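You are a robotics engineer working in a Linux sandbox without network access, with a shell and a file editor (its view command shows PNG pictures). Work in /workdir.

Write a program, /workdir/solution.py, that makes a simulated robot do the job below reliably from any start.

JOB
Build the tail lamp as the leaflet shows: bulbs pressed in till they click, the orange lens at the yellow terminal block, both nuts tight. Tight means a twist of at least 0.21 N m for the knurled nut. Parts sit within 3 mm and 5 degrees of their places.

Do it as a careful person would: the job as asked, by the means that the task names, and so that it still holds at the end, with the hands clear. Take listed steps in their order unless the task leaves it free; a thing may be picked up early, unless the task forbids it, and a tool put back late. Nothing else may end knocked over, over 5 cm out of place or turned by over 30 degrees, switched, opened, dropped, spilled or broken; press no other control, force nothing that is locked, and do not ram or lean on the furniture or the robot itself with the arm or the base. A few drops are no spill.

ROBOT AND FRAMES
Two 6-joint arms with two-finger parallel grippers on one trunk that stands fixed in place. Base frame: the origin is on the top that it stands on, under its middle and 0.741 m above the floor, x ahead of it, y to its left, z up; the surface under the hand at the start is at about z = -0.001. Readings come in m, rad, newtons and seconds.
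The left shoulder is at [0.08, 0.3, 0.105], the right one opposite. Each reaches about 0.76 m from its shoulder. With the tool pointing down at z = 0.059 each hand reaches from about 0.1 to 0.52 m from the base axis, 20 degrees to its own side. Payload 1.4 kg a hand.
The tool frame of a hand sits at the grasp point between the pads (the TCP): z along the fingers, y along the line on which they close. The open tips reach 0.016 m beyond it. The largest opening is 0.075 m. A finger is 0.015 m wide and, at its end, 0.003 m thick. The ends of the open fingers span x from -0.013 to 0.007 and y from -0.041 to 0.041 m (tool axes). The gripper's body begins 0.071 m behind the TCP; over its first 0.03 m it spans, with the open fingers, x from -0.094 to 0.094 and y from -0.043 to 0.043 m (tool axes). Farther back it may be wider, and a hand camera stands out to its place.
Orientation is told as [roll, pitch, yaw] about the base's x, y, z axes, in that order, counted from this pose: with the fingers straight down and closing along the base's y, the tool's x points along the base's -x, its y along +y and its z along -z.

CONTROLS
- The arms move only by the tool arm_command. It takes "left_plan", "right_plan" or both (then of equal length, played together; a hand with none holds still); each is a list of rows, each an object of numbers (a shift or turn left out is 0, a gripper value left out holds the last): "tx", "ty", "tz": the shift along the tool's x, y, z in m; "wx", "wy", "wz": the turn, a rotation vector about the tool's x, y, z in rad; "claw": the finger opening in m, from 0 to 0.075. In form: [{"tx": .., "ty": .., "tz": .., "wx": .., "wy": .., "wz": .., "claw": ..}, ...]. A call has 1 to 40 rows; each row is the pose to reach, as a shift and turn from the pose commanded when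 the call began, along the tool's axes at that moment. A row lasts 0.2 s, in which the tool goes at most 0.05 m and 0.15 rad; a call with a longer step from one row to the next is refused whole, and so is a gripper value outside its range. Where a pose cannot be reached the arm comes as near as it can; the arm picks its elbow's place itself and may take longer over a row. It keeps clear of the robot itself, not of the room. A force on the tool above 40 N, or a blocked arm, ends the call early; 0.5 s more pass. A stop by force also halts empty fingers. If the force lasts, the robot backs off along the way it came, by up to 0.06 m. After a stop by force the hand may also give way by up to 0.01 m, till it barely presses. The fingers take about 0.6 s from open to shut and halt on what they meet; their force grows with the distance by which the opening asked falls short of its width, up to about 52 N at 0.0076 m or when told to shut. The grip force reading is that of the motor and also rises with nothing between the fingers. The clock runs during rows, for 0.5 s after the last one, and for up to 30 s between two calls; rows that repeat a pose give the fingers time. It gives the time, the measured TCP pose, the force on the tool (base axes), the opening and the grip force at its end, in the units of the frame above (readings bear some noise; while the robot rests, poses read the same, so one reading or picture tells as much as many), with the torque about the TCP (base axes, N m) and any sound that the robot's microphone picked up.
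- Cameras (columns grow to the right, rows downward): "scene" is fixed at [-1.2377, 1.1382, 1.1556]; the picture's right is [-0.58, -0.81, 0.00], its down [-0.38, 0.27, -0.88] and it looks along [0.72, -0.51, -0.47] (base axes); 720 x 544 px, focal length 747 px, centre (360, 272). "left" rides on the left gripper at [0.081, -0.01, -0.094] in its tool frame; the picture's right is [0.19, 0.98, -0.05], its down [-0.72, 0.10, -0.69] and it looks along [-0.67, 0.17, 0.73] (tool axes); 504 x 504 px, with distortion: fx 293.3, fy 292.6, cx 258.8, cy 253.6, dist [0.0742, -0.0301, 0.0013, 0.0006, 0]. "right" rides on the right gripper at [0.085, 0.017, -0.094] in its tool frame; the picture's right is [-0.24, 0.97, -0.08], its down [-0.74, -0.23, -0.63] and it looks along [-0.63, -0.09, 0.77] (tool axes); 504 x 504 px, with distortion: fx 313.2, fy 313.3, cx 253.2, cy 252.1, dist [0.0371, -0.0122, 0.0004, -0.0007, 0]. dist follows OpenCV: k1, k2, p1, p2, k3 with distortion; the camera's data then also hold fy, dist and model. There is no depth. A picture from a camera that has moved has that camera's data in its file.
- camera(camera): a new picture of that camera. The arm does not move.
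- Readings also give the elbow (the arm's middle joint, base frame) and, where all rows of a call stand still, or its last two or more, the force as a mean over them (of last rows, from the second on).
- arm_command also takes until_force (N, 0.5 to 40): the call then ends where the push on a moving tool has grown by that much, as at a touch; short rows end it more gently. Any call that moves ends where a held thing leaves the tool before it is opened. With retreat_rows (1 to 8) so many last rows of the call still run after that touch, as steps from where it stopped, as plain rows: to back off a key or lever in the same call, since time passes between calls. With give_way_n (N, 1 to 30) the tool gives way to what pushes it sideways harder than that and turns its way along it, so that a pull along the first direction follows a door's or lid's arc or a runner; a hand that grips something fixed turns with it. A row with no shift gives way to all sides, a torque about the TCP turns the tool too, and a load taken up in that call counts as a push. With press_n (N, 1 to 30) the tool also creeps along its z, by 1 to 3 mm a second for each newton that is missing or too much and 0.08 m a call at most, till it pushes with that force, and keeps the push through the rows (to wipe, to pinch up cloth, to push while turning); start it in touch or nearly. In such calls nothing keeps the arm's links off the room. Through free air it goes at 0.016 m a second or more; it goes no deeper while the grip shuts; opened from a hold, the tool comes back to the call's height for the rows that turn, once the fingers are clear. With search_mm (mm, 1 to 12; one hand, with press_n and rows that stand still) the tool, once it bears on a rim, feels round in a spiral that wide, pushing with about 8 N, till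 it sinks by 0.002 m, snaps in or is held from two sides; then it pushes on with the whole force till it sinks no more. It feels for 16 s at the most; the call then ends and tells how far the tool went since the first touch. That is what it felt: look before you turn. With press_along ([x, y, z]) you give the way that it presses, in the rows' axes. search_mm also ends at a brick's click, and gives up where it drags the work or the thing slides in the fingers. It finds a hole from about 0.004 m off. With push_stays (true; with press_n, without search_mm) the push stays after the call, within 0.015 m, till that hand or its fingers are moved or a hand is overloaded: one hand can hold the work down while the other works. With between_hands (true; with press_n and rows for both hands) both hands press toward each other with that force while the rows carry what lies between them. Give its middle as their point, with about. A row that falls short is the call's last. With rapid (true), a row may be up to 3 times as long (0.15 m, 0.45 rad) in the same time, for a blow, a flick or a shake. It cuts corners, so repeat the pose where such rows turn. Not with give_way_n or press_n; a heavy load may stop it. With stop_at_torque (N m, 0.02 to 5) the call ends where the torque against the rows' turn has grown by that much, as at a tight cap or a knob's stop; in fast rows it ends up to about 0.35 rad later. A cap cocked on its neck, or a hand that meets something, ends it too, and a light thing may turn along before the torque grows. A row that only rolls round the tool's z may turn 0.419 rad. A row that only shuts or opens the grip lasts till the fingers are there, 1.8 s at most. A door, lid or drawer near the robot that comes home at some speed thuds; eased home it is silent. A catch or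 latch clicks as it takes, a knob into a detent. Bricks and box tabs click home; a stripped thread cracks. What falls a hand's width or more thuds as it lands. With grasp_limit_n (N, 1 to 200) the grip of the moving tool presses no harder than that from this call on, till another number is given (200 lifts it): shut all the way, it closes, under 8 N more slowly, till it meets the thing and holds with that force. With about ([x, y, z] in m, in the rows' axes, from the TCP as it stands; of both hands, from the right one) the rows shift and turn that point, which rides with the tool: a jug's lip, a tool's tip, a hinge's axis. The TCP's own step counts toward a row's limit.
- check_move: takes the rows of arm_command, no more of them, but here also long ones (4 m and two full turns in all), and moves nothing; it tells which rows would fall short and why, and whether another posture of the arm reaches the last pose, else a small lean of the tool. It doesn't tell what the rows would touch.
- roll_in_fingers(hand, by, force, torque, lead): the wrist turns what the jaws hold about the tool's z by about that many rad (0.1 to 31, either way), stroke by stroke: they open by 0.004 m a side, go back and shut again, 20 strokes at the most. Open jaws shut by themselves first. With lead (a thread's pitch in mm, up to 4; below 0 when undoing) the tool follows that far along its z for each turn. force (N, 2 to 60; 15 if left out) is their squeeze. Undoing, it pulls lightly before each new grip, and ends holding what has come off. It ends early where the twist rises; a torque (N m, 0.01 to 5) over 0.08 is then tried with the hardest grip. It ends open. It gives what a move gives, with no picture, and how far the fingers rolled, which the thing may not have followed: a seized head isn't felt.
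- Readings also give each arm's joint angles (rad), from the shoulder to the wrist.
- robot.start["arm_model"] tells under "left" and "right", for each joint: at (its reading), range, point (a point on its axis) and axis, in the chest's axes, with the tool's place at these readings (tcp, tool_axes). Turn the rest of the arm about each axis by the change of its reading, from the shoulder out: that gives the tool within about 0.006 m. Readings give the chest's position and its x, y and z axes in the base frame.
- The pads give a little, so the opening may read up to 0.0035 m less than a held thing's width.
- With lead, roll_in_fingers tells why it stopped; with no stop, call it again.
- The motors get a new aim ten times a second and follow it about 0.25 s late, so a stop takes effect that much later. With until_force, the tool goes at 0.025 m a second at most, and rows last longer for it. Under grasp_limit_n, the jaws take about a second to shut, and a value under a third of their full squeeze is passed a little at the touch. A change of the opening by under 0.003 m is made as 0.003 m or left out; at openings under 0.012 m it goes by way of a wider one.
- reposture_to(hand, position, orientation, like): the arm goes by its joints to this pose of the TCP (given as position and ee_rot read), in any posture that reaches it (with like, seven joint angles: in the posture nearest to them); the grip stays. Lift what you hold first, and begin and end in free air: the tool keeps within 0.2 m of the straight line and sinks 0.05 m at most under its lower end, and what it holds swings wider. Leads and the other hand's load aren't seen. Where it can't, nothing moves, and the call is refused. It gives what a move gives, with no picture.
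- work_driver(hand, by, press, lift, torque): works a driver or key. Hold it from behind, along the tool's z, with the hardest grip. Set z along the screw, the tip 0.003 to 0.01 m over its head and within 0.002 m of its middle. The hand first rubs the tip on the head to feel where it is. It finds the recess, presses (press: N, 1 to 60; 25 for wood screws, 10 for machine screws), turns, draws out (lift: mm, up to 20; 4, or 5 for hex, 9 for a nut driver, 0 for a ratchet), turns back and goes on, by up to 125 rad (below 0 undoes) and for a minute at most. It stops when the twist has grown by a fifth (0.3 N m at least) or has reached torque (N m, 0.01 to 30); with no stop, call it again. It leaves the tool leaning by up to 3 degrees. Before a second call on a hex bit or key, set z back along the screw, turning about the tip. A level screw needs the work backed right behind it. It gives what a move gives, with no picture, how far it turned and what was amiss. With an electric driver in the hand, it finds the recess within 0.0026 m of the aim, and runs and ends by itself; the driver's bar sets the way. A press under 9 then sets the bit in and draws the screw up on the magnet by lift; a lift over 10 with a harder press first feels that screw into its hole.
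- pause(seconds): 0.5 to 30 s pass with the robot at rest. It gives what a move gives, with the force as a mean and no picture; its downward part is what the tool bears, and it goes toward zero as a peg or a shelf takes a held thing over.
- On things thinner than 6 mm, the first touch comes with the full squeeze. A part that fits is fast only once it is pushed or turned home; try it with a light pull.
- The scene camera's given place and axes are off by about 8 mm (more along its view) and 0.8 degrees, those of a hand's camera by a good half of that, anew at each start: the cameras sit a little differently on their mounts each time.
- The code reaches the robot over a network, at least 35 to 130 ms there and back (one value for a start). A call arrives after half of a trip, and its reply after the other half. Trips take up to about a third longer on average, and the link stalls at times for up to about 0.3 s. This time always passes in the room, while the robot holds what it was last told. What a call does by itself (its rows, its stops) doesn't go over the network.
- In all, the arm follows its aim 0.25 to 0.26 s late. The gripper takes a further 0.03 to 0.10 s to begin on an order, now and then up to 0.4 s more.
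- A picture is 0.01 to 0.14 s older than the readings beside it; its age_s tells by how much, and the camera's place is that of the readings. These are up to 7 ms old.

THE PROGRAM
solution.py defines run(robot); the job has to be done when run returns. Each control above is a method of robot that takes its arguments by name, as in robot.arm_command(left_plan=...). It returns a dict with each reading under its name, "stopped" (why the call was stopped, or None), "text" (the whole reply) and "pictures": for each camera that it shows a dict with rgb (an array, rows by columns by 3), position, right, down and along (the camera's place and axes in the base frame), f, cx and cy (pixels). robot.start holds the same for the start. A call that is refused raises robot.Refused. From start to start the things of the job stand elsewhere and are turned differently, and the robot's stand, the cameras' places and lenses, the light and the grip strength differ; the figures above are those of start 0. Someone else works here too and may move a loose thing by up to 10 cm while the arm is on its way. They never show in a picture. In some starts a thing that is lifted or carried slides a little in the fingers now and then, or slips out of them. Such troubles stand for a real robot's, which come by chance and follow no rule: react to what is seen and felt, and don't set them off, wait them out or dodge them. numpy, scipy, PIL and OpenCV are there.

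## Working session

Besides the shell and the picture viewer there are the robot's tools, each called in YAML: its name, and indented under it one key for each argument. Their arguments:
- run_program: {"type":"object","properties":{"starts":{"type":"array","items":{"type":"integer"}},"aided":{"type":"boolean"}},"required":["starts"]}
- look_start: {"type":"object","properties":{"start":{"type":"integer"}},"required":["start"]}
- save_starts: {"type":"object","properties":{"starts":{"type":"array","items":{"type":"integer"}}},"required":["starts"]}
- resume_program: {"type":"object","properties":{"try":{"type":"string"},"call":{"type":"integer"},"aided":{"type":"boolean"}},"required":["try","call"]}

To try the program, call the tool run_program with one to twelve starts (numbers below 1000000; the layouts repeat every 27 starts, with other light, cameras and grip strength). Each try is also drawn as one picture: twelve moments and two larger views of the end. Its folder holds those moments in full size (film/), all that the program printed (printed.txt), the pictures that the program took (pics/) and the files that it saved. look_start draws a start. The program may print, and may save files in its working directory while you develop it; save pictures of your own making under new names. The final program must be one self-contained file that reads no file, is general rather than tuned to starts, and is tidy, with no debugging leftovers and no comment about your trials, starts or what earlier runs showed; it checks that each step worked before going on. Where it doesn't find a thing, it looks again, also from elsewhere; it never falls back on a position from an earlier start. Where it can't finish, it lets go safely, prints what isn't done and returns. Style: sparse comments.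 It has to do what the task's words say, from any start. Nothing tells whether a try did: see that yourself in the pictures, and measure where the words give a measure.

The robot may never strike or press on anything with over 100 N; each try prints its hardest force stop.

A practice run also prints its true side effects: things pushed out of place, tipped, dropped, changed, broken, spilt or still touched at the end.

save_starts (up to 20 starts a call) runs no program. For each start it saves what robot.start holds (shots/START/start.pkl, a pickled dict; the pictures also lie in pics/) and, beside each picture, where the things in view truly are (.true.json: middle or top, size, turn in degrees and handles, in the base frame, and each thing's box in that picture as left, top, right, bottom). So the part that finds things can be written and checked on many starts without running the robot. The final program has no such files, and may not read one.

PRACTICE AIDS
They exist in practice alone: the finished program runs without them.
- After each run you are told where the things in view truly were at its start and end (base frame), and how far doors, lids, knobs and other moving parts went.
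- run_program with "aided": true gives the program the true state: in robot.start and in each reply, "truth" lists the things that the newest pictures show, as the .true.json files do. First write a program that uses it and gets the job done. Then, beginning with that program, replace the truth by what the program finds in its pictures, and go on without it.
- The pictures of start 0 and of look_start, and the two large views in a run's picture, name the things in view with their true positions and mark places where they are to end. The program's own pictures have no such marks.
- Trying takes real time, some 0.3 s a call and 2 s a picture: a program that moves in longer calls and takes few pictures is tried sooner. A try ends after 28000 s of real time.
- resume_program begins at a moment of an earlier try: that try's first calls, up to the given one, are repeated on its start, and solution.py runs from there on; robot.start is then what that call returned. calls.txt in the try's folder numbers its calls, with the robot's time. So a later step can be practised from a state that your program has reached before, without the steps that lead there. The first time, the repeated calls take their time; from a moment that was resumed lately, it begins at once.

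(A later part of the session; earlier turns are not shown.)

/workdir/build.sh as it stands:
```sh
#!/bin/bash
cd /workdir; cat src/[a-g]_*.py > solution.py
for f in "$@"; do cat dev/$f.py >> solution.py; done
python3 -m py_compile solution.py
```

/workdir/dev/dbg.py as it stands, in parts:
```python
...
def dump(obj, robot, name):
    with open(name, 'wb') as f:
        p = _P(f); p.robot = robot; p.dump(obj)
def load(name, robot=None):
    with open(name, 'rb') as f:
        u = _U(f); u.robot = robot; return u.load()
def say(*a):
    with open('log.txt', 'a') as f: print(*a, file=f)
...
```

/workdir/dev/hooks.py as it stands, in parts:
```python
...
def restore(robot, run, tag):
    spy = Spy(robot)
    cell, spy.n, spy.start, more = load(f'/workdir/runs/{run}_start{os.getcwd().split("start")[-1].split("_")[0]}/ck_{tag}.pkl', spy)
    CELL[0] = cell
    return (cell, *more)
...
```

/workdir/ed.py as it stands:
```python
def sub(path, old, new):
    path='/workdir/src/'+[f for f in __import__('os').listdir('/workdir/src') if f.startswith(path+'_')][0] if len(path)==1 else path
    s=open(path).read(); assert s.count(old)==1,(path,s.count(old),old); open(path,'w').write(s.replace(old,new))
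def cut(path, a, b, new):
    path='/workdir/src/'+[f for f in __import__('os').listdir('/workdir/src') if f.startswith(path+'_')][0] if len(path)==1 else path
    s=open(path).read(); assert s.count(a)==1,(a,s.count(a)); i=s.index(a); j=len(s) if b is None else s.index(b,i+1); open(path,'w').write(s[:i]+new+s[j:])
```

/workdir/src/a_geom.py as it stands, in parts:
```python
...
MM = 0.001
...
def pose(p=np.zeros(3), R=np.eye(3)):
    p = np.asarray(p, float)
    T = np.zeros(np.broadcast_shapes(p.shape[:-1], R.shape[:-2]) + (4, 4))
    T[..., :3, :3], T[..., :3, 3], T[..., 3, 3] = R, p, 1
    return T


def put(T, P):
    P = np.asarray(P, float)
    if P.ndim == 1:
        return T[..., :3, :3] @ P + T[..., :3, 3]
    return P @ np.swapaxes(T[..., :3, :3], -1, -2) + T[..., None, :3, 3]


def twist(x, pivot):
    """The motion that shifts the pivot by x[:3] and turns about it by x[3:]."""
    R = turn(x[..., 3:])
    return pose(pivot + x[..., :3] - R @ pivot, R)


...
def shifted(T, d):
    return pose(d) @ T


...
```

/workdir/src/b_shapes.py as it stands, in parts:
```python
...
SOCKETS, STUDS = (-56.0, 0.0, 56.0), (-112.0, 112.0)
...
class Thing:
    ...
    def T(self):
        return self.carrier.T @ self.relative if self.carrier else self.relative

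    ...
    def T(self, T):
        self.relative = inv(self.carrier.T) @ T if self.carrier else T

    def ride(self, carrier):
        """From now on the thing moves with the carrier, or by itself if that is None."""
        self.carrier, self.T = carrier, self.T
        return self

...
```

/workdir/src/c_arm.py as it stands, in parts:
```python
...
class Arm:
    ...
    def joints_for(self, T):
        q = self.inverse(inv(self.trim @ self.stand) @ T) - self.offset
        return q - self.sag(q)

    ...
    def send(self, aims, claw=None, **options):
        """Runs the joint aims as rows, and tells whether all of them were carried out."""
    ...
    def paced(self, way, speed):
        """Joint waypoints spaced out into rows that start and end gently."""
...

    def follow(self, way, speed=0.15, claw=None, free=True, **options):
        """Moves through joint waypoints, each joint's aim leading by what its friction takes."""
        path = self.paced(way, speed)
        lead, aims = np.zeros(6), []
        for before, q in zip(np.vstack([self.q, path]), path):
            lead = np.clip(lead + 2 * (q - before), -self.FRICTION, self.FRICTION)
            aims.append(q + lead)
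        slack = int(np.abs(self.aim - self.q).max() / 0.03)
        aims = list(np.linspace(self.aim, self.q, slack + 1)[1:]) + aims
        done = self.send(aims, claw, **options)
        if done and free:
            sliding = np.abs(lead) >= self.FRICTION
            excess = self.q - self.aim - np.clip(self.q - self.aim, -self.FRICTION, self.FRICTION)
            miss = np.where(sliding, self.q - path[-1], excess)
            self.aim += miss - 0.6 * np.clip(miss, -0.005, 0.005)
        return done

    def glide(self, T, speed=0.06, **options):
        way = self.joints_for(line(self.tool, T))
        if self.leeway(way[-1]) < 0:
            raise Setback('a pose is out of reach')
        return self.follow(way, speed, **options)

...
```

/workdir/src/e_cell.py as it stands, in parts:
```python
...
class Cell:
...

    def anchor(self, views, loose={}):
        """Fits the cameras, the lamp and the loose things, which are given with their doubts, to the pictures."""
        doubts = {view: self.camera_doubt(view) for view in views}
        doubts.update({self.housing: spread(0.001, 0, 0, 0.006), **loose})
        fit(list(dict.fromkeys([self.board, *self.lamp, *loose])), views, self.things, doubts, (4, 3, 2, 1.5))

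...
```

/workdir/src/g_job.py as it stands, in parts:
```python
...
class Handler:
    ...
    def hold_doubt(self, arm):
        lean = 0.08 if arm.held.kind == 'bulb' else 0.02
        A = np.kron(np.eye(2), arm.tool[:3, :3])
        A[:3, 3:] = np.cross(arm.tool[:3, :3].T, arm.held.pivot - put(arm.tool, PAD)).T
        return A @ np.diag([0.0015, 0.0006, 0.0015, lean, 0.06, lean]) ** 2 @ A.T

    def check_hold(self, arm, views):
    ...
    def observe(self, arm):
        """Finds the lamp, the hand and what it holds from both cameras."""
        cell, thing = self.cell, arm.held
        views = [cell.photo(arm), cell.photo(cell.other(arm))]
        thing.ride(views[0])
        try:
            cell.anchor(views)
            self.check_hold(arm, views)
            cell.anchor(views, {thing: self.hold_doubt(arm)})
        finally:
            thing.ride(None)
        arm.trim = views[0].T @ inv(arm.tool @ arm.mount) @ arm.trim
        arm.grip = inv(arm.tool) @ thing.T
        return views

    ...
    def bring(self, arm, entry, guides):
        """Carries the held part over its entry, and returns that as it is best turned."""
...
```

```bash
cd /workdir && cat dev/dbg.py dev/hooks.py dev/r_p1.py dev/r_p2.py dev/r_p3.py; ls runs | tail -20; cat mont.py
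```

```text
# ======== dev only
import pickle, time, os, sys, traceback
np.set_printoptions(suppress=True, linewidth=200, precision=2)
def overlay(view, things, scene, scale=2, crop=None):
    im = cv2.resize(np.uint8(view.rgb[..., ::-1]), None, fx=scale, fy=scale, interpolation=cv2.INTER_CUBIC)
    im = (255 * (im / 255.) ** 0.8).astype(np.uint8)
    m = cv2.resize(view.free, None, fx=scale, fy=scale, interpolation=cv2.INTER_NEAREST)
    cv2.drawContours(im, cv2.findContours(m, cv2.RETR_LIST, cv2.CHAIN_APPROX_SIMPLE)[0], -1, (255, 255, 0), 1)
    for t in things:
        P, _ = outline(t, view, scene)
        col = {'housing': (0, 0, 255), 'board': (255, 0, 255), 'leaflet': (255, 0, 255)}.get(t.kind, (255, 60, 0) if t.reach < .05 else (0, 255, 0))
        for p in view.project(P): cv2.circle(im, tuple(np.round(((p + .5) * scale - .5) * 16).astype(int)), 16, col, -1, cv2.LINE_AA, 4)
    if crop is not None:
        c = np.clip(view.project(crop[0]), 0, 503) * scale
        im = cv2.getRectSubPix(im, (crop[1], crop[1]), (float(c[0]), float(c[1])))
    return im
def _vget(self):
    d = dict(self.__dict__); d['maps'] = {}; d['distances'] = None; d.pop('image'); d['free'] = np.packbits(d['free']); return d
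def _vset(self, d):
    self.__dict__.update(d); self.image = cv2.GaussianBlur(self.rgb.astype(np.float32), (0, 0), 0.7); self.free = np.unpackbits(self.free).reshape(self.rgb.shape[:2])
View.__getstate__, View.__setstate__ = _vget, _vset
class _P(pickle.Pickler):
    def persistent_id(self, o):
        if o is self.robot: return 'robot'
        if isinstance(o, type) and globals().get(o.__name__) is o and o.__module__ == View.__module__: return 'cls:' + o.__name__
class _U(pickle.Unpickler):
    def persistent_load(self, k): return self.robot if k == 'robot' else globals()[k[4:]]
def dump(obj, robot, name):
    with open(name, 'wb') as f:
        p = _P(f); p.robot = robot; p.dump(obj)
def load(name, robot=None):
    with open(name, 'rb') as f:
        u = _U(f); u.robot = robot; return u.load()
def say(*a):
    with open('log.txt', 'a') as f: print(*a, file=f)
def _tset(self, d):
    if 'T' in d: d['relative'] = d.pop('T'); d['carrier'] = None
    self.__dict__.update(d); self.shape = SHAPES[self.kind]
Thing.__setstate__ = _tset
class Spy:
    def __init__(self, robot, n=0):
        self.r, self.n, self.start, self.Refused, self.log, self.truth = robot, n, robot.start, robot.Refused, [], {}
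    def __getattr__(self, name):
        f = getattr(self.r, name)
        def call(**k):
            self.n += 1
            r = f(**k)
            for t in r.get('truth', []): self.truth[t['name']] = t
            if name == 'check_move':
                if 'fall short' in r['text']: say(self.n, 'CHECK', r['text'][:260])
            elif name != 'camera':
                self.log.append((self.n, name, k, {a: b for a, b in r.items() if a not in ('pictures', 'truth')}))
                odd = {a: b for a, b in r.items() if not a.startswith(('left_', 'right_', 'chest', 'time', 'text', 'pictures', 'truth')) and 'joints allow' not in a and b}
                if odd: say(self.n, name, odd)
            return r
        return call
SHOT = [0]
def snap(cell, views, things, tag, point=None, scale=2):
    ims = [overlay(v, things, cell.things, scale, None if point is None else (point, 800)) for v in views]
    SHOT[0] += 1; cv2.imwrite(f'o{cell.robot.n:04d}_{tag.replace(" ", "_")}.jpg', np.hstack(ims))
def rel(cell, t):
    M = inv(cell.housing.T) @ t.T
    return f'{M[:3, 3] / cell.k} ax {np.degrees(M[:2, 2])} yaw {np.degrees(np.arctan2(M[1, 0], M[0, 0])):.2f}'
def _wrap(cls, name, after):
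    f = getattr(cls, name)
    def g(self, *a, **k):
        r = f(self, *a, **k); after(self, r, *a, **k); return r
    setattr(cls, name, g)
def _obs(self, views, arm):
    c, t = self.cell, arm.held
    say(c.robot.n, 'observe', t.name, rel(c, t), 'sup', np.array([support(x, [v], c.things) for x in (t, c.housing) for v in views]).ravel(), 'trim', twist_of(arm.trim, arm.tool[:3, 3]) * 1e3, 'grip', arm.grip[:3, 3] * 1e3, np.degrees(turn_of(arm.grip[:3, :3] @ FINGERS_DOWN)), 'H', c.housing.T[:2, 3] * 1e3)
    snap(c, views, c.lamp + [t], 'obs_' + t.name, *((None, 2) if t.kind in PLATES else (t.T[:3, 3], 3)))
_wrap(Handler, 'observe', _obs)
_settle = Arm.settle
def settle(self, T, points, tol, *a, **k):
    n, e = self.robot.n, self.error(T, points, tol); r = _settle(self, T, points, tol, *a, **k)
    say(self.robot.n, '  settle', self.side, f'{e:.1f} -> {self.error(T, points, tol):.1f} in', self.robot.n - n, ((put(T, points) - put(self.tool, points)) * 1e3).ravel()); return r
Arm.settle = settle
_track = track
def track(thing, views, scene, doubt, **k):
    T = thing.T; r = _track(thing, views, scene, doubt, **k)
    caller = sys._getframe(1).f_code.co_name
    if caller != 'examine':
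        say('  track', caller, thing.name, f'{r:.2f} credit {credit(thing, views, scene) if thing.name in MARKS else 0:.2f}', twist_of(thing.T @ inv(T), thing.pivot) * 1e3)
        if len(views) == 1 or caller != 'check_hold': snap(CELL[0], views, [thing], caller + '_' + thing.name)
    return r
CELL = [None]
def save(cell, tag, *more):
    dump((cell, cell.robot.n, cell.robot.start, more), cell.robot, f'ck_{tag}.pkl'); say('CHECKPOINT', tag, cell.robot.n)
def restore(robot, run, tag):
    spy = Spy(robot)
    cell, spy.n, spy.start, more = load(f'/workdir/runs/{run}_start{os.getcwd().split("start")[-1].split("_")[0]}/ck_{tag}.pkl', spy)
    CELL[0] = cell
    return (cell, *more)
def begin(robot):
    cell = CELL[0] = Cell(Spy(robot)); cal = Calibration(cell); cal.run()
    Survey(cell).run([v for v, *_ in cal.sightings])
    say([t.name for t in cell.things]); save(cell, 'survey')
    return cell
def run(robot):
    cell = begin(robot); H = Handler(cell); arm = cell.right; k = cell.k
    try:
        cell.park(cell.left)
        t = [t for t in cell.things if t.name == 'reflector'][0]
        entry = pose(STUD_TOP * k * Z); guides = np.outer(STUDS, X)
        H.pick(arm, t, cell.housing.T @ pose(31 * k * Z)); say('gap', arm.gap); save(cell, 'picked')
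        entry = H.bring(arm, entry, guides)
        H.align(arm, entry, guides); save(cell, 'aligned', entry)
        arm.dip(0.008); H.observe(arm); save(cell, 'dipped', entry)
    except Exception: traceback.print_exc()
    pickle.dump(cell.robot.log, open('calls.pkl', 'wb'))
def run(robot):
    cell, = restore(robot, '015', 'picked'); H = Handler(cell); arm = cell.right; k = cell.k; robot = cell.robot
    H.bring(arm, pose((STUD_TOP + 8) * k * Z), np.outer(STUDS, X)); H.observe(arm)
    t = arm.held; out = []; eye = cell.photo(cell.left).T
    def rec(tag):
        a = (arm.q.copy(), np.array(arm.reply['right_joint angles'])[Arm.JOINTS])
        arm.note(robot.pause(seconds=1))
        v = cell.photo(cell.left); v.T = eye
        fit([t], [v], cell.things, {t: spread(.003, .003, .02, .02)})
        out.append((tag, arm.aim.copy(), *a, arm.q.copy(), np.array(arm.reply['right_joint angles'])[Arm.JOINTS], arm.joints_for(t.T @ inv(arm.grip)), cell.left.inverse(pose(arm.reply['left_position'], Rotation.from_euler('xyz', arm.reply['left_ee_rot']).as_matrix() @ FINGERS_DOWN))))
    for i in range(3): rec('rest')
    for i in range(4): arm.send([arm.aim]); rec('null')
    for j in (0, 4, 2, 1):
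        for s in [-1] * 7 + [1] * 11:
            arm.send([arm.aim + np.eye(6)[j] * s * (0.002 if j == 0 else 0.003)]); rec(j)
    pickle.dump(out, open('out.pkl', 'wb'))
def run(robot):
    cell, entry = restore(robot, '015', 'dipped'); H = Handler(cell); arm = cell.right; k = cell.k; robot = cell.robot
    for i in range(2):
        t0 = arm.reply['time_s']
        r = arm.command([{}] * 3, press_n=6, search_mm=4, press_along=(-arm.tool[2, :3]).tolist())
        say(r['time_s'] - t0, arm.force)
        try: H.observe(arm)
        except Setback as e: say(e)
009_start12
009_start4
009_start5
010_start12
010_start33
010_start4
010_start45
014_start0
014_start10
014_start12
014_start5
014_start7
014_start8
015_start0
015_start12
015_start5
015_start7
016_start5
017_start5
018_start7
import sys,cv2,numpy as np
def mont(files,out,cols,scale=1.0,label=True):
    ims=[]
    for f in files:
        im=cv2.imread(f) if isinstance(f,str) else f
        im=cv2.resize(im,None,fx=scale,fy=scale,interpolation=cv2.INTER_AREA if scale<1 else cv2.INTER_CUBIC)
        if label and isinstance(f,str): cv2.putText(im,'/'.join(f.split('/')[-3:]).replace('pics/','').replace('.png',''),(3,14),0,0.45,(0,255,255),1)
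        ims.append(im)
    h=max(i.shape[0] for i in ims);w=max(i.shape[1] for i in ims)
    rows=(len(ims)+cols-1)//cols
    M=np.zeros((rows*h,cols*w,3),np.uint8)
    for k,i in enumerate(ims): M[k//cols*h:k//cols*h+i.shape[0],k%cols*w:k%cols*w+i.shape[1]]=i
    cv2.imwrite(out,M)
if __name__=='__main__':
    mont(sys.argv[4:],sys.argv[1],int(sys.argv[2]),float(sys.argv[3]))
```

```bash
cd /workdir && ls runs/015_start5 runs/017_start5 | head -70; cat runs/017_start5/log.txt | cut -c1-400; tail -20 runs/015_start5/log.txt | cut -c1-330
```

```text
runs/015_start5:
calls.pkl
calls.txt
ck_aligned.pkl
ck_dipped.pkl
ck_picked.pkl
ck_survey.pkl
film
film.png
log.txt
o0090_pick_reflector.jpg
o0097_check_hold_reflector.jpg
o0103_obs_reflector.jpg
o0118_obs_reflector.jpg
o0132_obs_reflector.jpg
o0146_obs_reflector.jpg
o0160_obs_reflector.jpg
o0174_obs_reflector.jpg
o0189_obs_reflector.jpg
pics
printed.txt
solution.py

runs/017_start5:
calls.txt
film
film.png
log.txt
o0192_obs_reflector.jpg
o0195_obs_reflector.jpg
pics
printed.txt
solution.py
190 arm_command {'the right tool went since the first touch': [-0.0001, 0.0001, -0.0013]}
17.100000000000023 [ 2.1  1.7 12. ]
  track check_hold reflector 0.94 credit 0.90 [ -0.15  -0.19  -2.36 -68.3    1.53  -0.48]
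192 observe reflector [-1.94 -2.55 55.8 ] ax [-0.07 -0.34] yaw -179.93 sup [  0.9  184.     0.95 208.     0.44  14.     0.88 128.  ] trim [-0.44  0.73  0.76  1.49 -1.59  1.77] grip [-17.54  -0.39  21.03] [ 0.34 18.88 -0.23] H [289.13 137.81]
193 arm_command {'the right tool went since the first touch': [-0.0004, 0.0002, -0.0004]}
17.19999999999999 [ 0.  -0.9  6.4]
  track check_hold reflector 0.95 credit 0.90 [  0.16  -0.06  -0.17 -27.59   5.8   -2.3 ]
195 observe reflector [-2.42 -3.09 55.88] ax [-0.06  0.12] yaw 179.84 sup [  0.91 186.     0.97 205.     0.53  13.     0.89 127.  ] trim [ 0.08  1.15  0.82  4.06 -0.6  -0.84] grip [-17.33  -0.48  21.24] [ 0.17 20.61 -0.12] H [289.23 137.7 ]
  track check_hold reflector 0.92 credit 0.85 [-0.93 -0.21  0.01 -1.96  2.14 -2.14]
174 observe reflector [ 0.05  0.63 58.58] ax [0.17 0.29] yaw 179.98 sup [  0.87 187.     0.98 206.     0.39  52.     0.88 142.  ] trim [ 0.97  0.   -0.33 -0.76 -1.54 -1.41] grip [-18.23  -0.46  18.55] [ 0.09 14.95 -0.17] H [289.06 137.99]
175 arm_command {"right joints allow a turn about the tool's z of": [2.443, -1.571]}
176 arm_command {"right joints allow a turn about the tool's z of": [2.443, -1.571]}
177 arm_command {"right joints allow a turn about the tool's z of": [2.443, -1.571]}
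178 arm_command {"right joints allow a turn about the tool's z of": [2.443, -1.571]}
179 arm_command {"right joints allow a turn about the tool's z of": [2.443, -1.571]}
180 arm_command {"right joints allow a turn about the tool's z of": [2.443, -1.571]}
181 arm_command {"right joints allow a turn about the tool's z of": [2.443, -1.571]}
182 arm_command {"right joints allow a turn about the tool's z of": [2.443, -1.571]}
183 arm_command {"right joints allow a turn about the tool's z of": [2.443, -1.571]}
184 arm_command {"right joints allow a turn about the tool's z of": [2.443, -1.571]}
185 arm_command {"right joints allow a turn about the tool's z of": [2.443, -1.571]}
186 arm_command {"right joints allow a turn about the tool's z of": [2.443, -1.571]}
186   settle right 2.3 -> 6.8 in 12 [ 1.83 -0.55  0.06  1.95 -0.56  0.2 ]
CHECKPOINT aligned 186
187 arm_command {"right joints allow a turn about the tool's z of": [2.443, -1.571]}
  track check_hold reflector 0.91 credit 0.87 [ 0.33 -0.07  0.48  0.03 -2.31 -0.85]
189 observe reflector [ 0.19 -2.91 55.88] ax [-0.09  1.36] yaw 179.96 sup [  0.81 187.     0.98 211.     0.77  18.     0.86 130.  ] trim [ 0.16  0.24 -0.08 -0.49 -1.02 -0.55] grip [-18.34  -0.47  18.71] [ 0.19 15.02 -0.19] H [289.16 137.78]
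CHECKPOINT dipped 189
```

View /workdir/runs/015_start5/o0189_obs_reflector.jpg

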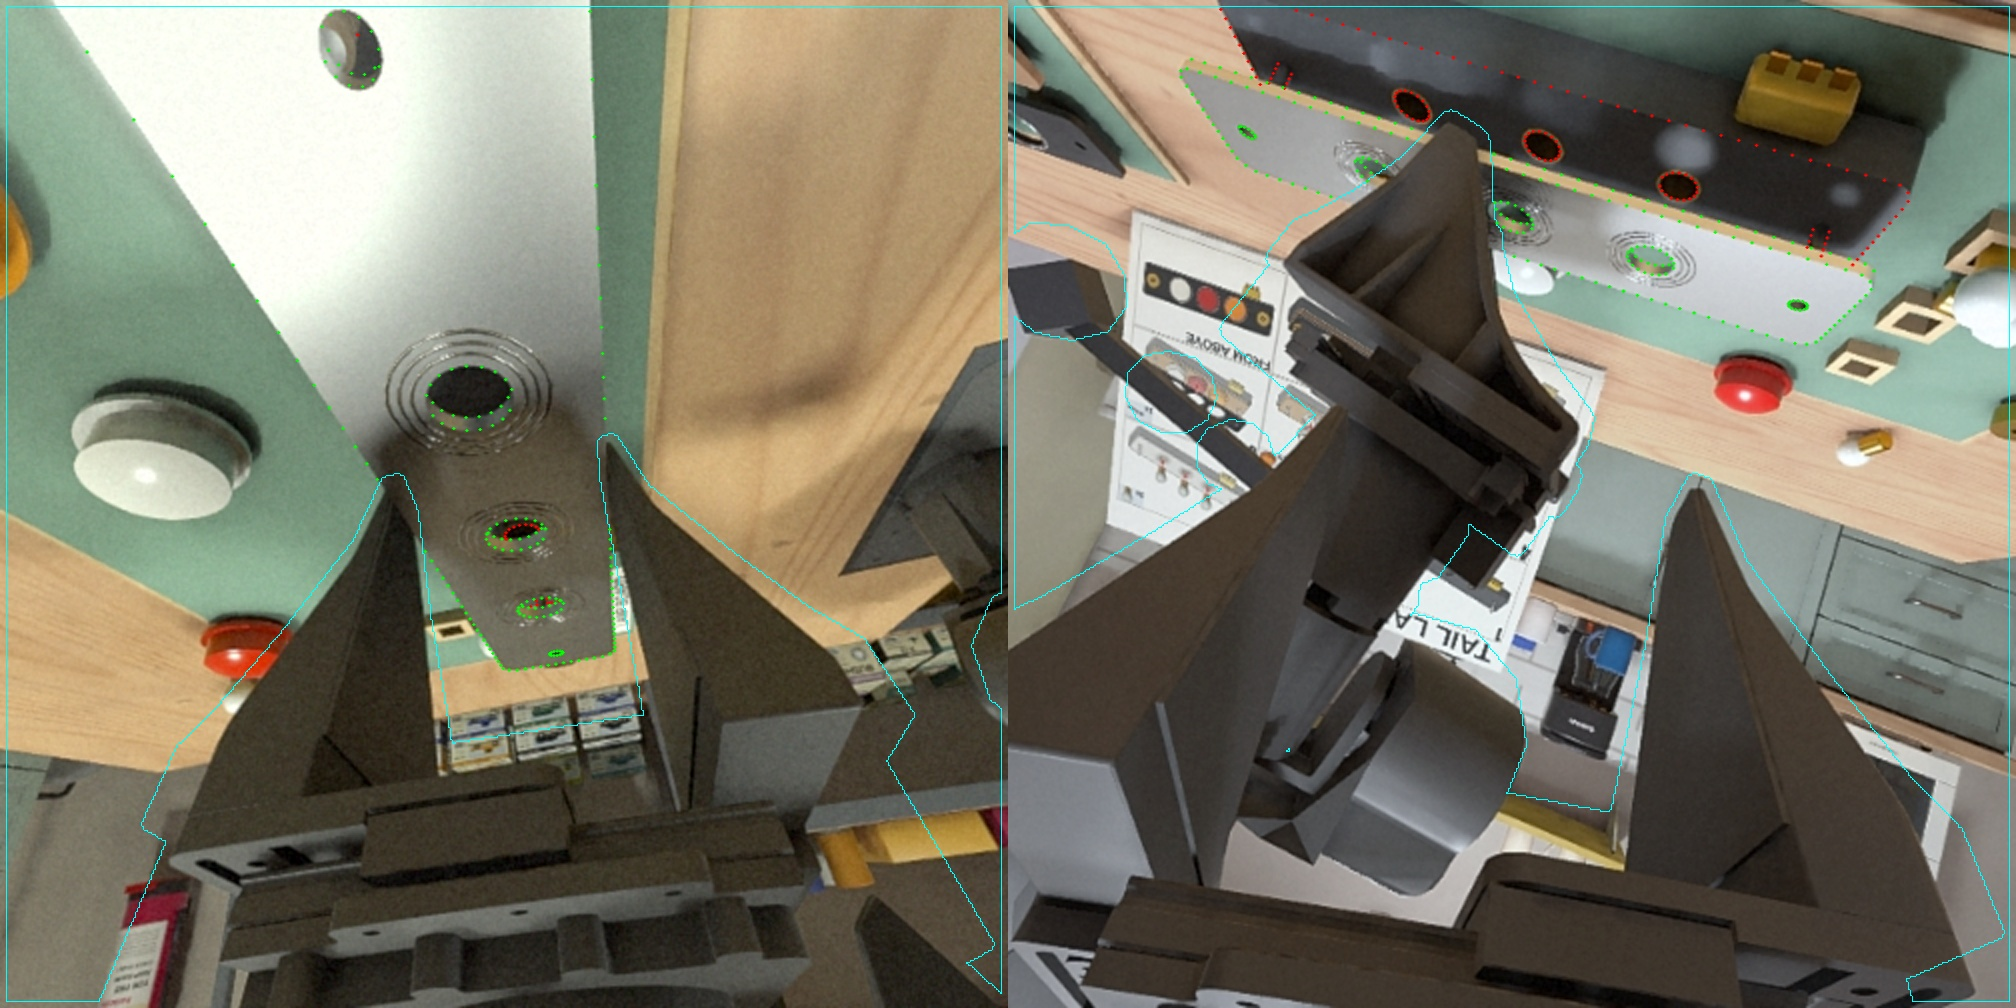

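View /workdir/runs/017_start5/film.png

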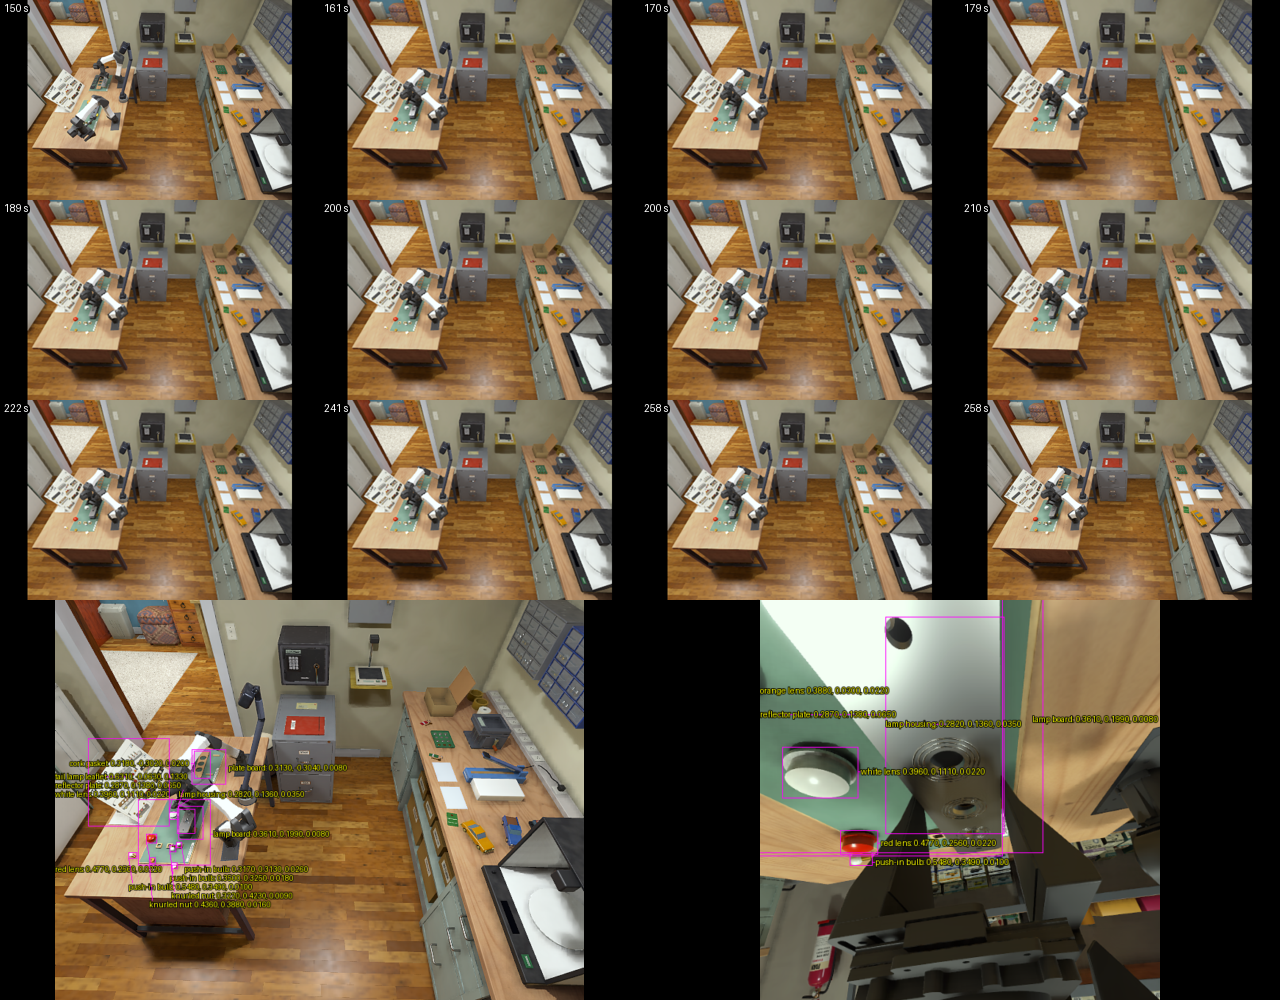

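```bash
cd /workdir && grep observe runs/015_start7/log.txt runs/018_start7/log.txt | cut -c1-150; cat > /tmp/a.py <<'E'
import pickle,numpy as np
np.set_printoptions(suppress=True,linewidth=220,precision=1,floatmode='fixed',sign=' ')
o=pickle.load(open('runs/016_start5/out.pkl','rb'))
a0,j0,v0=o[0][1],o[0][5],o[0][6]
print('q',j0,'aim-q',(a0-o[0][4])*1e3)
for r in o: print(r[0],'aim',np.round((r[1]-a0)*1e3).astype(int),'jnt',(r[5]-j0)*1e3,'vis',(r[6]-v0)*1e3)
E
python3 /tmp/a.py
```

```text
runs/015_start7/log.txt:103 observe reflector [ 4.09  1.18 73.11] ax [-1.04 -0.06] yaw 179.91 sup [  0.8  198.     0.96 146.     0.28  39.     0.76  8
runs/015_start7/log.txt:118 observe reflector [ 0.07 -1.34 57.61] ax [-0.08  1.38] yaw -179.76 sup [  0.87 199.     0.92 144.     0.2   52.     0.83  
runs/015_start7/log.txt:132 observe reflector [-1.4   1.52 58.26] ax [0.23 0.87] yaw -179.71 sup [  0.88 199.     0.94 143.     0.64  38.     0.78  51
runs/015_start7/log.txt:146 observe reflector [-0.19  1.75 53.65] ax [-0.12  1.57] yaw -179.79 sup [  0.81 201.     0.57 146.     0.64  40.     0.52  
runs/015_start7/log.txt:160 observe reflector [-1.28  2.43 60.1 ] ax [0.45 1.22] yaw 179.95 sup [  0.83 201.     0.55 145.     0.71  28.     0.81  57.
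runs/015_start7/log.txt:174 observe reflector [ 0.62  2.22 57.12] ax [0.06 1.45] yaw 179.81 sup [  0.85 201.     0.58 143.     0.63  32.     0.73  50.
runs/015_start7/log.txt:189 observe reflector [-1.22 -2.66 58.97] ax [0.68 1.82] yaw 179.65 sup [  0.86 201.     0.93 143.     0.47  13.     0.81  41.
runs/018_start7/log.txt:192 observe reflector [-2.48 -2.16 55.98] ax [ 0.09 -0.64] yaw 179.52 sup [  0.87 206.     0.93 145.     0.42  38.     0.65  3
runs/018_start7/log.txt:195 observe reflector [-2.68 -2.5  56.07] ax [ 0.15 -0.11] yaw 179.45 sup [  0.84 206.     0.92 146.     0.4   31.     0.72  3
q [ 1.1  0.8  0.8  1.3  1.4 -0.4] aim-q [  3.9  14.3 -14.3   9.5   5.0   6.1]
rest aim [ 0  0  0  0  0  0] jnt [ 0.0  0.0  0.0  0.0  0.0  0.0] vis [ 0.0  0.0  0.0  0.0  0.0  0.0]
rest aim [ 0  0  0  0  0  0] jnt [ 0.0  0.0  0.0  0.0  0.0  0.0] vis [-0.3  0.6 -1.2  0.9 -1.1 -0.3]
rest aim [ 0  0  0  0  0  0] jnt [ 0.0  0.0  0.0  0.0  0.0  0.0] vis [-0.2  0.6 -1.2  0.8 -1.0 -0.2]
null aim [ 0  0  0  0  0  0] jnt [ 0.0  0.0  0.0  0.0  0.0  0.0] vis [-0.3  0.7 -1.4  1.0 -0.9 -0.3]
null aim [ 0  0  0  0  0  0] jnt [ 0.0  0.0  0.0  0.0  0.0  0.0] vis [-0.0  0.2 -0.4  0.3 -0.2 -0.1]
null aim [ 0  0  0  0  0  0] jnt [ 0.0  0.0  0.0  0.0  0.0  0.0] vis [-0.1  0.8 -1.5  1.0 -0.6  0.1]
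null aim [ 0  0  0  0  0  0] jnt [ 0.0  0.0  0.0  0.0  0.0  0.0] vis [-0.2  0.7 -1.4  1.0 -0.7 -0.3]
0 aim [-2  0  0  0  0  0] jnt [-2.0  2.0 -2.0  0.0  0.0  0.0] vis [-0.4  1.6 -3.5  1.2 -1.4 -0.9]
0 aim [-4  0  0  0  0  0] jnt [-2.0  2.0 -2.0  0.0 -2.0  0.0] vis [-0.3  1.7 -3.8  1.3 -1.2 -0.7]
0 aim [-6  0  0  0  0  0] jnt [-3.0  4.0 -7.0  0.0 -2.0  0.0] vis [-0.4  4.5 -9.5  2.1 -1.3 -0.8]
0 aim [-8  0  0  0  0  0] jnt [-5.0  4.0 -9.0  0.0 -2.0  0.0] vis [-0.6  4.0 -9.9  1.4 -1.4 -1.1]
0 aim [-10   0   0   0   0   0] jnt [ -5.0   6.0 -13.0   2.0   0.0   0.0] vis [ -0.5   6.4 -15.0   4.0  -1.2  -0.1]
0 aim [-12   0   0   0   0   0] jnt [ -7.0   7.0 -14.0   2.0   0.0   0.0] vis [ -1.0   7.4 -17.0   4.6  -2.3  -0.4]
0 aim [-14   0   0   0   0   0] jnt [ -7.0   7.0 -14.0   2.0   0.0   0.0] vis [ -1.4   7.2 -16.7   4.3  -1.4  -0.2]
0 aim [-12   0   0   0   0   0] jnt [ -9.0   7.0 -14.0   2.0  -2.0   0.0] vis [ -2.4   7.4 -16.9   4.5  -2.5  -0.5]
0 aim [-10   0   0   0   0   0] jnt [ -7.0   7.0 -14.0   2.0   0.0   0.0] vis [ -2.1   7.1 -16.2   4.2  -1.4  -0.2]
0 aim [-8  0  0  0  0  0] jnt [ -7.0  13.0 -23.0   4.0   0.0   0.0] vis [ -1.8  11.1 -23.1   4.9   0.3  -0.0]
0 aim [-6  0  0  0  0  0] jnt [ -5.0  11.0 -23.0   4.0   0.0   2.0] vis [ -2.1  12.0 -25.2   6.2  -1.4  -0.6]
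0 aim [-4  0  0  0  0  0] jnt [ -3.0  20.0 -39.0  16.0   1.0   0.0] vis [ -2.0  20.5 -41.7  18.0   0.4   0.0]
0 aim [-2  0  0  0  0  0] jnt [ -3.0  20.0 -39.0  16.0   1.0   0.0] vis [ -2.2  20.6 -42.1  18.2  -0.3  -0.3]
0 aim [ 0  0  0  0  0  0] jnt [ -2.0  20.0 -39.0  16.0   1.0   0.0] vis [ -1.6  21.1 -43.0  18.9   0.1  -0.4]
0 aim [ 2  0  0  0  0  0] jnt [  2.0  20.0 -39.0  16.0   1.0   2.0] vis [  1.7  21.2 -43.1  19.3   1.7   1.3]
0 aim [ 4  0  0  0  0  0] jnt [  2.0  20.0 -39.0  16.0   1.0   2.0] vis [  1.4  21.4 -43.5  19.4   0.8   0.7]
0 aim [ 6  0  0  0  0  0] jnt [  2.0  20.0 -28.0  10.0   1.0   0.0] vis [  3.1  21.2 -33.6  15.5   1.4  -0.3]
0 aim [ 8  0  0  0  0  0] jnt [  5.0  20.0 -28.0  10.0   1.0   0.0] vis [  6.6  21.8 -34.7  16.5   1.4  -0.2]
4 aim [ 8  0  0  0 -3  0] jnt [  9.0  20.0 -28.0  10.0   1.0   0.0] vis [ 10.3  21.1 -33.5  15.3   1.3  -0.3]
4 aim [ 8  0  0  0 -6  0] jnt [  7.0  20.0 -28.0  10.0  -2.0   0.0] vis [ 10.1  21.4 -33.9  15.6  -1.5  -0.5]
4 aim [ 8  0  0  0 -9  0] jnt [  9.0  20.0 -28.0  10.0  -2.0   0.0] vis [ 10.4  21.3 -33.9  15.6  -0.9  -0.2]
4 aim [  8   0   0   0 -12   0] jnt [ 11.0  20.0 -28.0  10.0  -2.0   0.0] vis [ 10.4  21.4 -33.9  15.6  -1.4  -0.4]
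4 aim [  8   0   0   0 -15   0] jnt [  9.0  20.0 -28.0  10.0  -2.0   0.0] vis [ 10.2  22.0 -34.3  16.2  -2.2  -0.7]
4 aim [  8   0   0   0 -18   0] jnt [ 11.0  20.0 -28.0  10.0  -2.0   0.0] vis [ 10.3  21.8 -33.9  16.0  -1.8  -0.7]
4 aim [  8   0   0   0 -21   0] jnt [ 11.0  20.0 -28.0  10.0  -2.0   0.0] vis [ 10.0  22.3 -34.7  16.6  -2.5  -0.9]
4 aim [  8   0   0   0 -18   0] jnt [ 11.0  20.0 -28.0  10.0  -2.0   0.0] vis [ 10.0  22.6 -35.3  16.9  -2.9  -1.0]
4 aim [  8   0   0   0 -15   0] jnt [ 11.0  20.0 -28.0  10.0  -2.0   0.0] vis [  9.9  22.5 -35.2  16.9  -3.1  -1.1]
4 aim [  8   0   0   0 -12   0] jnt [  9.0  20.0 -28.0  10.0  -2.0   0.0] vis [ 10.3  22.4 -35.0  16.8  -1.9  -0.7]
4 aim [ 8  0  0  0 -9  0] jnt [  9.0  20.0 -28.0  10.0  -2.0   0.0] vis [ 10.1  22.7 -35.7  17.2  -2.6  -1.0]
4 aim [ 8  0  0  0 -6  0] jnt [  9.0  18.0 -20.0   4.0  -2.0   0.0] vis [ 10.3  23.1 -29.3  11.5  -1.7  -0.3]
4 aim [ 8  0  0  0 -3  0] jnt [  9.0  20.0 -21.0   4.0  -2.0   0.0] vis [ 10.6  22.6 -28.2  10.7  -0.8  -0.2]
4 aim [ 8  0  0  0  0  0] jnt [  9.0  20.0 -21.0   4.0  -2.0   0.0] vis [ 10.4  23.1 -29.2  11.3  -1.6  -0.3]
4 aim [ 8  0  0  0  3  0] jnt [  9.0  18.0 -21.0   7.0   7.0   0.0] vis [ 11.3  21.9 -28.5  11.8   7.8  -0.4]
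4 aim [ 8  0  0  0  6  0] jnt [  9.0  20.0 -21.0   7.0   7.0   0.0] vis [ 11.1  22.4 -29.6  12.5   7.2  -0.6]
4 aim [ 8  0  0  0  9  0] jnt [  7.0  20.0 -21.0   7.0   7.0   0.0] vis [ 11.0  22.1 -28.8  11.9   7.1  -0.9]
4 aim [  8   0   0   0  12   0] jnt [  9.0  20.0 -23.0   9.0  15.0   0.0] vis [ 10.4  23.3 -31.2  15.3  13.0  -1.7]
2 aim [ 8  0 -3  0 12  0] jnt [  9.0  20.0 -34.0  14.0  15.0   0.0] vis [ 11.2  24.1 -43.4  21.0  15.8   0.0]
2 aim [ 8  0 -6  0 12  0] jnt [  9.0  20.0 -34.0   9.0  15.0   0.0] vis [ 11.3  22.7 -40.8  15.9  16.5  -0.2]
2 aim [ 8  0 -9  0 12  0] jnt [  9.0  20.0 -34.0  10.0  15.0   0.0] vis [ 11.2  23.5 -42.2  17.0  15.9  -0.3]
2 aim [  8   0 -12   0  12   0] jnt [  9.0  20.0 -34.0   9.0  15.0   0.0] vis [ 11.4  23.4 -42.1  16.8  16.6  -0.1]
2 aim [  8   0 -15   0  12   0] jnt [  9.0  20.0 -44.0  14.0  14.0   0.0] vis [ 11.5  23.2 -51.5  20.9  16.7   0.1]
2 aim [  8   0 -18   0  12   0] jnt [  9.0  20.0 -44.0  14.0  14.0   0.0] vis [ 11.5  23.2 -51.6  20.8  16.7   0.3]
2 aim [  8   0 -21   0  12   0] jnt [  9.0  20.0 -39.0   5.0  14.0   0.0] vis [ 11.5  23.6 -46.9  12.5  16.9   0.7]
2 aim [  8   0 -18   0  12   0] jnt [  9.0  20.0 -34.0   4.0  14.0   0.0] vis [ 11.4  24.6 -45.2  11.8  16.3   0.2]
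2 aim [  8   0 -15   0  12   0] jnt [  9.0  20.0 -28.0   2.0  14.0   0.0] vis [ 11.4  23.7 -38.4  10.3  16.4   0.2]
2 aim [  8   0 -12   0  12   0] jnt [  9.0  20.0 -28.0   4.0  14.0   0.0] vis [ 11.2  24.0 -38.9  10.4  15.4  -0.3]
2 aim [ 8  0 -9  0 12  0] jnt [  9.0  20.0 -28.0   2.0  14.0   0.0] vis [ 11.1  23.8 -37.9   9.9  15.1  -0.6]
2 aim [ 8  0 -6  0 12  0] jnt [ 11.0  20.0 -30.0   9.0  15.0   0.0] vis [ 11.4  24.5 -40.1  17.7  17.2   0.1]
2 aim [ 8  0 -3  0 12  0] jnt [ 11.0  20.0 -30.0   9.0  15.0   0.0] vis [ 11.6  24.5 -40.2  17.8  17.7   0.2]
2 aim [  8   0   0   0  12   0] jnt [  9.0  20.0 -23.0   5.0  15.0   0.0] vis [ 10.9  24.5 -33.4  13.2  15.2  -1.3]
2 aim [  8   0   3   0  12   0] jnt [  9.0  20.0 -23.0   9.0  15.0   0.0] vis [ 10.9  25.2 -34.9  18.4  15.0  -1.2]
2 aim [  8   0   6   0  12   0] jnt [  9.0  20.0 -23.0   9.0  15.0   0.0] vis [ 11.4  24.9 -34.3  18.0  16.5  -0.6]
2 aim [  8   0   9   0  12   0] jnt [  9.0  20.0 -23.0   9.0  15.0   0.0] vis [ 10.9  25.2 -34.8  18.5  14.9  -1.3]
2 aim [  8   0  12   0  12   0] jnt [ 11.0  20.0 -18.0   9.0  15.0   0.0] vis [ 11.2  25.4 -31.2  18.5  15.9  -0.5]
1 aim [ 8 -3 12  0 12  0] jnt [ 11.0  20.0 -20.0   9.0  15.0   0.0] vis [ 11.5  25.1 -30.7  18.0  16.7  -0.4]
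1 aim [ 8 -6 12  0 12  0] jnt [ 11.0  20.0 -18.0   9.0  15.0   0.0] vis [ 11.4  25.1 -30.8  18.2  16.4  -0.5]
1 aim [ 8 -9 12  0 12  0] jnt [  9.0  20.0 -16.0   9.0  15.0   0.0] vis [ 11.5  25.0 -28.2  17.8  16.7  -0.4]
1 aim [  8 -12  12   0  12   0] jnt [ 11.0  20.0 -16.0  10.0  15.0   0.0] vis [ 11.1  25.7 -29.7  19.6  15.5  -0.8]
1 aim [  8 -15  12   0  12   0] jnt [ 11.0  18.0 -13.0   7.0  17.0   0.0] vis [ 11.4  24.6 -25.8  17.4  17.0  -0.5]
1 aim [  8 -18  12   0  12   0] jnt [ 11.0  18.0 -13.0   9.0  17.0   0.0] vis [ 11.5  25.0 -27.3  19.7  16.3  -0.6]
1 aim [  8 -21  12   0  12   0] jnt [ 11.0  16.0 -14.0   7.0  17.0   0.0] vis [ 11.6  23.7 -27.7  17.0  17.0  -0.7]
1 aim [  8 -18  12   0  12   0] jnt [  9.0  16.0 -14.0   9.0  15.0   0.0] vis [ 11.4  23.5 -27.1  17.9  16.6  -1.3]
1 aim [  8 -15  12   0  12   0] jnt [  9.0  16.0 -14.0   7.0  15.0   0.0] vis [ 11.4  23.8 -27.6  18.3  16.6  -1.1]
1 aim [  8 -12  12   0  12   0] jnt [ 11.0  18.0 -28.0  21.0  17.0   0.0] vis [ 12.0  23.0 -39.9  30.0  18.7  -0.4]
1 aim [ 8 -9 12  0 12  0] jnt [ 11.0  16.0 -27.0  19.0  17.0   0.0] vis [ 12.1  23.2 -40.1  29.4  19.1  -0.4]
1 aim [ 8 -6 12  0 12  0] jnt [  9.0  16.0 -27.0  19.0  17.0   0.0] vis [ 11.6  24.2 -42.0  29.6  17.4  -1.1]
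1 aim [ 8 -3 12  0 12  0] jnt [  9.0  16.0 -13.0  10.0  17.0   0.0] vis [ 11.7  23.5 -26.1  20.8  17.4  -1.1]
1 aim [  8   0  12   0  12   0] jnt [  9.0  16.0 -13.0  10.0  17.0   0.0] vis [ 11.7  23.9 -26.9  21.3  17.5  -1.0]
1 aim [  8   3  12   0  12   0] jnt [ 11.0  21.0 -27.0  17.0  17.0   0.0] vis [ 11.8  28.5 -42.0  28.2  18.1  -0.7]
1 aim [  8   6  12   0  12   0] jnt [ 11.0  21.0 -27.0  16.0  17.0   0.0] vis [ 11.7  28.9 -42.7  28.7  17.6  -0.8]
1 aim [  8   9  12   0  12   0] jnt [  9.0  27.0 -25.0  17.0  17.0   0.0] vis [ 11.5  34.9 -42.3  31.1  16.8  -1.1]
1 aim [  8  12  12   0  12   0] jnt [  9.0  27.0 -25.0  17.0  17.0   0.0] vis [ 11.5  35.2 -42.8  31.4  16.9  -1.1]
```

```bash
cd /workdir && python3 - <<'E'
from ed import *
cut('g','        thing.ride(views[0])\n','        finally:','''        self.check_hold(arm, views[:1])
        thing.ride(views[0])
        try:
            for reaches in ((7, 5, 4, 3), (3, 2, 2, 1.5)):
                cell.anchor(views, {thing: self.hold_doubt(arm)}, reaches)
''')
sub('e','def anchor(self, views, loose={}):','def anchor(self, views, loose={}, reaches=(4, 3, 2, 1.5)):')
sub('e','views, self.things, doubts, (4, 3, 2, 1.5))','views, self.things, doubts, reaches)')
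cut('c','    def follow(self, way','    def glide(','''    def follow(self, way, speed=0.15, **options):
        return self.trace(self.paced(way, speed), **options)

    def trace(self, path, claw=None, free=True, **options):
        """Moves through postures, one a row, each joint's aim leading by what its friction takes."""
        lead, aims = np.zeros(6), []
        for before, q in zip(np.vstack([self.q, path]), path):
            lead = np.clip(lead + 2 * (q - before), -self.FRICTION, self.FRICTION)
            aims.append(q + lead)
        slack = int(np.abs(self.aim - aims[0]).max() / 0.08)
        aims = list(np.linspace(self.aim, aims[0], slack + 2)[1:-1]) + aims
        done = self.send(aims, claw, **options)
        if done and free:
            sliding = np.abs(lead) >= self.FRICTION
            excess = self.q - self.aim - np.clip(self.q - self.aim, -self.FRICTION, self.FRICTION)
            miss = np.where(sliding, self.q - path[-1], excess)
            self.aim += miss - 0.6 * np.clip(miss, -0.005, 0.005)
        return done

''')
E
cat >> dev/hooks.py <<'E'
def holes(cell, t):
    M = inv(cell.housing.T) @ t.T
    P = put(M, np.outer(STUDS, X) * cell.k) / cell.k
    P = P[np.argsort(P[:, 0])]
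    return f'{(P - np.outer(STUDS, X) - 55.9 * Z).ravel()} roll {np.degrees(M[1, 2]):.1f}'
E
cat > dev/r_p4.py <<'E'
def stir(arm, T, centre, radius, yaw):
    s = np.arange(1, 39) / 38
    r = np.interp(s, (0, 0.1, 0.7, 0.95, 1), (0, 0.4, 1, 0.4, 0))
    x = np.c_[radius * r * np.cos(s * 8 * np.pi), radius * r * np.sin(s * 8 * np.pi), 0 * s, 0 * s, 0 * s, yaw * r * np.sin(s * 13 * np.pi)]
    arm.trace(arm.joints_for(twist(x, centre) @ T), free=False)
def run(robot):
    cell, = restore(robot, '015', 'picked'); H = Handler(cell); arm = cell.right; k = cell.k; robot = cell.robot
    t = arm.held
    entry = H.bring(arm, pose(55.9 * k * Z), np.outer(STUDS, X)); H.observe(arm)
    tgt = lambda z: shifted(cell.housing.T @ entry @ inv(arm.grip), z * MM * Z)
    try:
      for depth, radius in ((3, 3), (3, 6), (6, 6), (6, 10), (1.5, 4), (10, 8)):
        arm.glide(tgt(7), 0.03); H.observe(arm); say('TRIAL', depth, radius, 'hover', holes(cell, t))
        arm.glide(tgt(-depth), 0.02, free=False); H.observe(arm); say('TRIAL   down', holes(cell, t), arm.force)
        for i in range(2):
            stir(arm, tgt(-depth), t.pivot, radius * MM, 0.015); H.observe(arm); say('TRIAL   stir', holes(cell, t), arm.force, cell.housing.T[:2, 3] * 1e3)
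        arm.glide(tgt(16), 0.03); H.observe(arm)
    except Exception: traceback.print_exc()
    pickle.dump(cell.robot.log, open('calls.pkl', 'wb'))
E
./build.sh dbg hooks r_p4
```

```text
(no output)
```

resume_program:
  try: "015_start5"
  call: 97

```text
start 5: the program ran to its end; ended at 298 s after 96 calls; force stops 0; side effects: tl reflector is still touched; picture: runs/019_start5/film.png
truly, at the start (base frame, m): lamp housing middle [0.282, 0.136, 0.035], turned -95.0 degrees; reflector plate middle [0.244, -0.298, 0.019], turned -95.0 degrees; cork gasket middle [0.318, -0.302, 0.02], turned 87.0 degrees; lamp bezel middle [0.392, -0.312, 0.018], turned 85.0 degrees; red lens middle [0.477, 0.256, 0.022], turned -10.0 degrees; white lens middle [0.396, 0.111, 0.022], turned 103.0 degrees; push-in bulb middle [0.317, 0.313, 0.026], turned 53.0 degrees; push-in bulb middle [0.35, 0.325, 0.018], turned -150.0 degrees; push-in bulb middle [0.548, 0.349, 0.01], turned -128.0 degrees; knurled nut middle [0.322, 0.423, 0.009], turned 39.0 degrees; knurled nut middle [0.436, 0.388, 0.016], turned -129.0 degrees; plate board middle [0.313, -0.304, 0.008], turned -95.0 degrees; lamp board middle [0.361, 0.199, 0.008], turned -95.0 degrees; tail lamp leaflet middle [0.631, -0.063, 0.133], turned -96.0 degrees
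truly, at the end (base frame, m): lamp housing middle [0.282, 0.136, 0.035], turned -95.0 degrees; reflector plate middle [0.29, 0.134, 0.079], turned -95.0 degrees; cork gasket middle [0.318, -0.302, 0.02], turned 87.0 degrees; lamp bezel middle [0.392, -0.312, 0.018], turned 85.0 degrees; orange lens middle [0.388, 0.03, 0.022], turned 129.0 degrees; red lens middle [0.477, 0.256, 0.022], turned -10.0 degrees; white lens middle [0.396, 0.111, 0.022], turned 103.0 degrees; push-in bulb middle [0.317, 0.313, 0.026], turned 53.0 degrees; push-in bulb middle [0.35, 0.325, 0.018], turned -149.0 degrees; push-in bulb middle [0.548, 0.349, 0.01], turned -128.0 degrees; knurled nut middle [0.322, 0.423, 0.009], turned 39.0 degrees; knurled nut middle [0.436, 0.388, 0.016], turned -129.0 degrees; lamp board middle [0.361, 0.199, 0.008], turned -95.0 degrees; tail lamp leaflet middle [0.631, -0.063, 0.133], turned -96.0 degrees; plate board middle [0.313, -0.304, 0.008], turned -95.0 degrees
```

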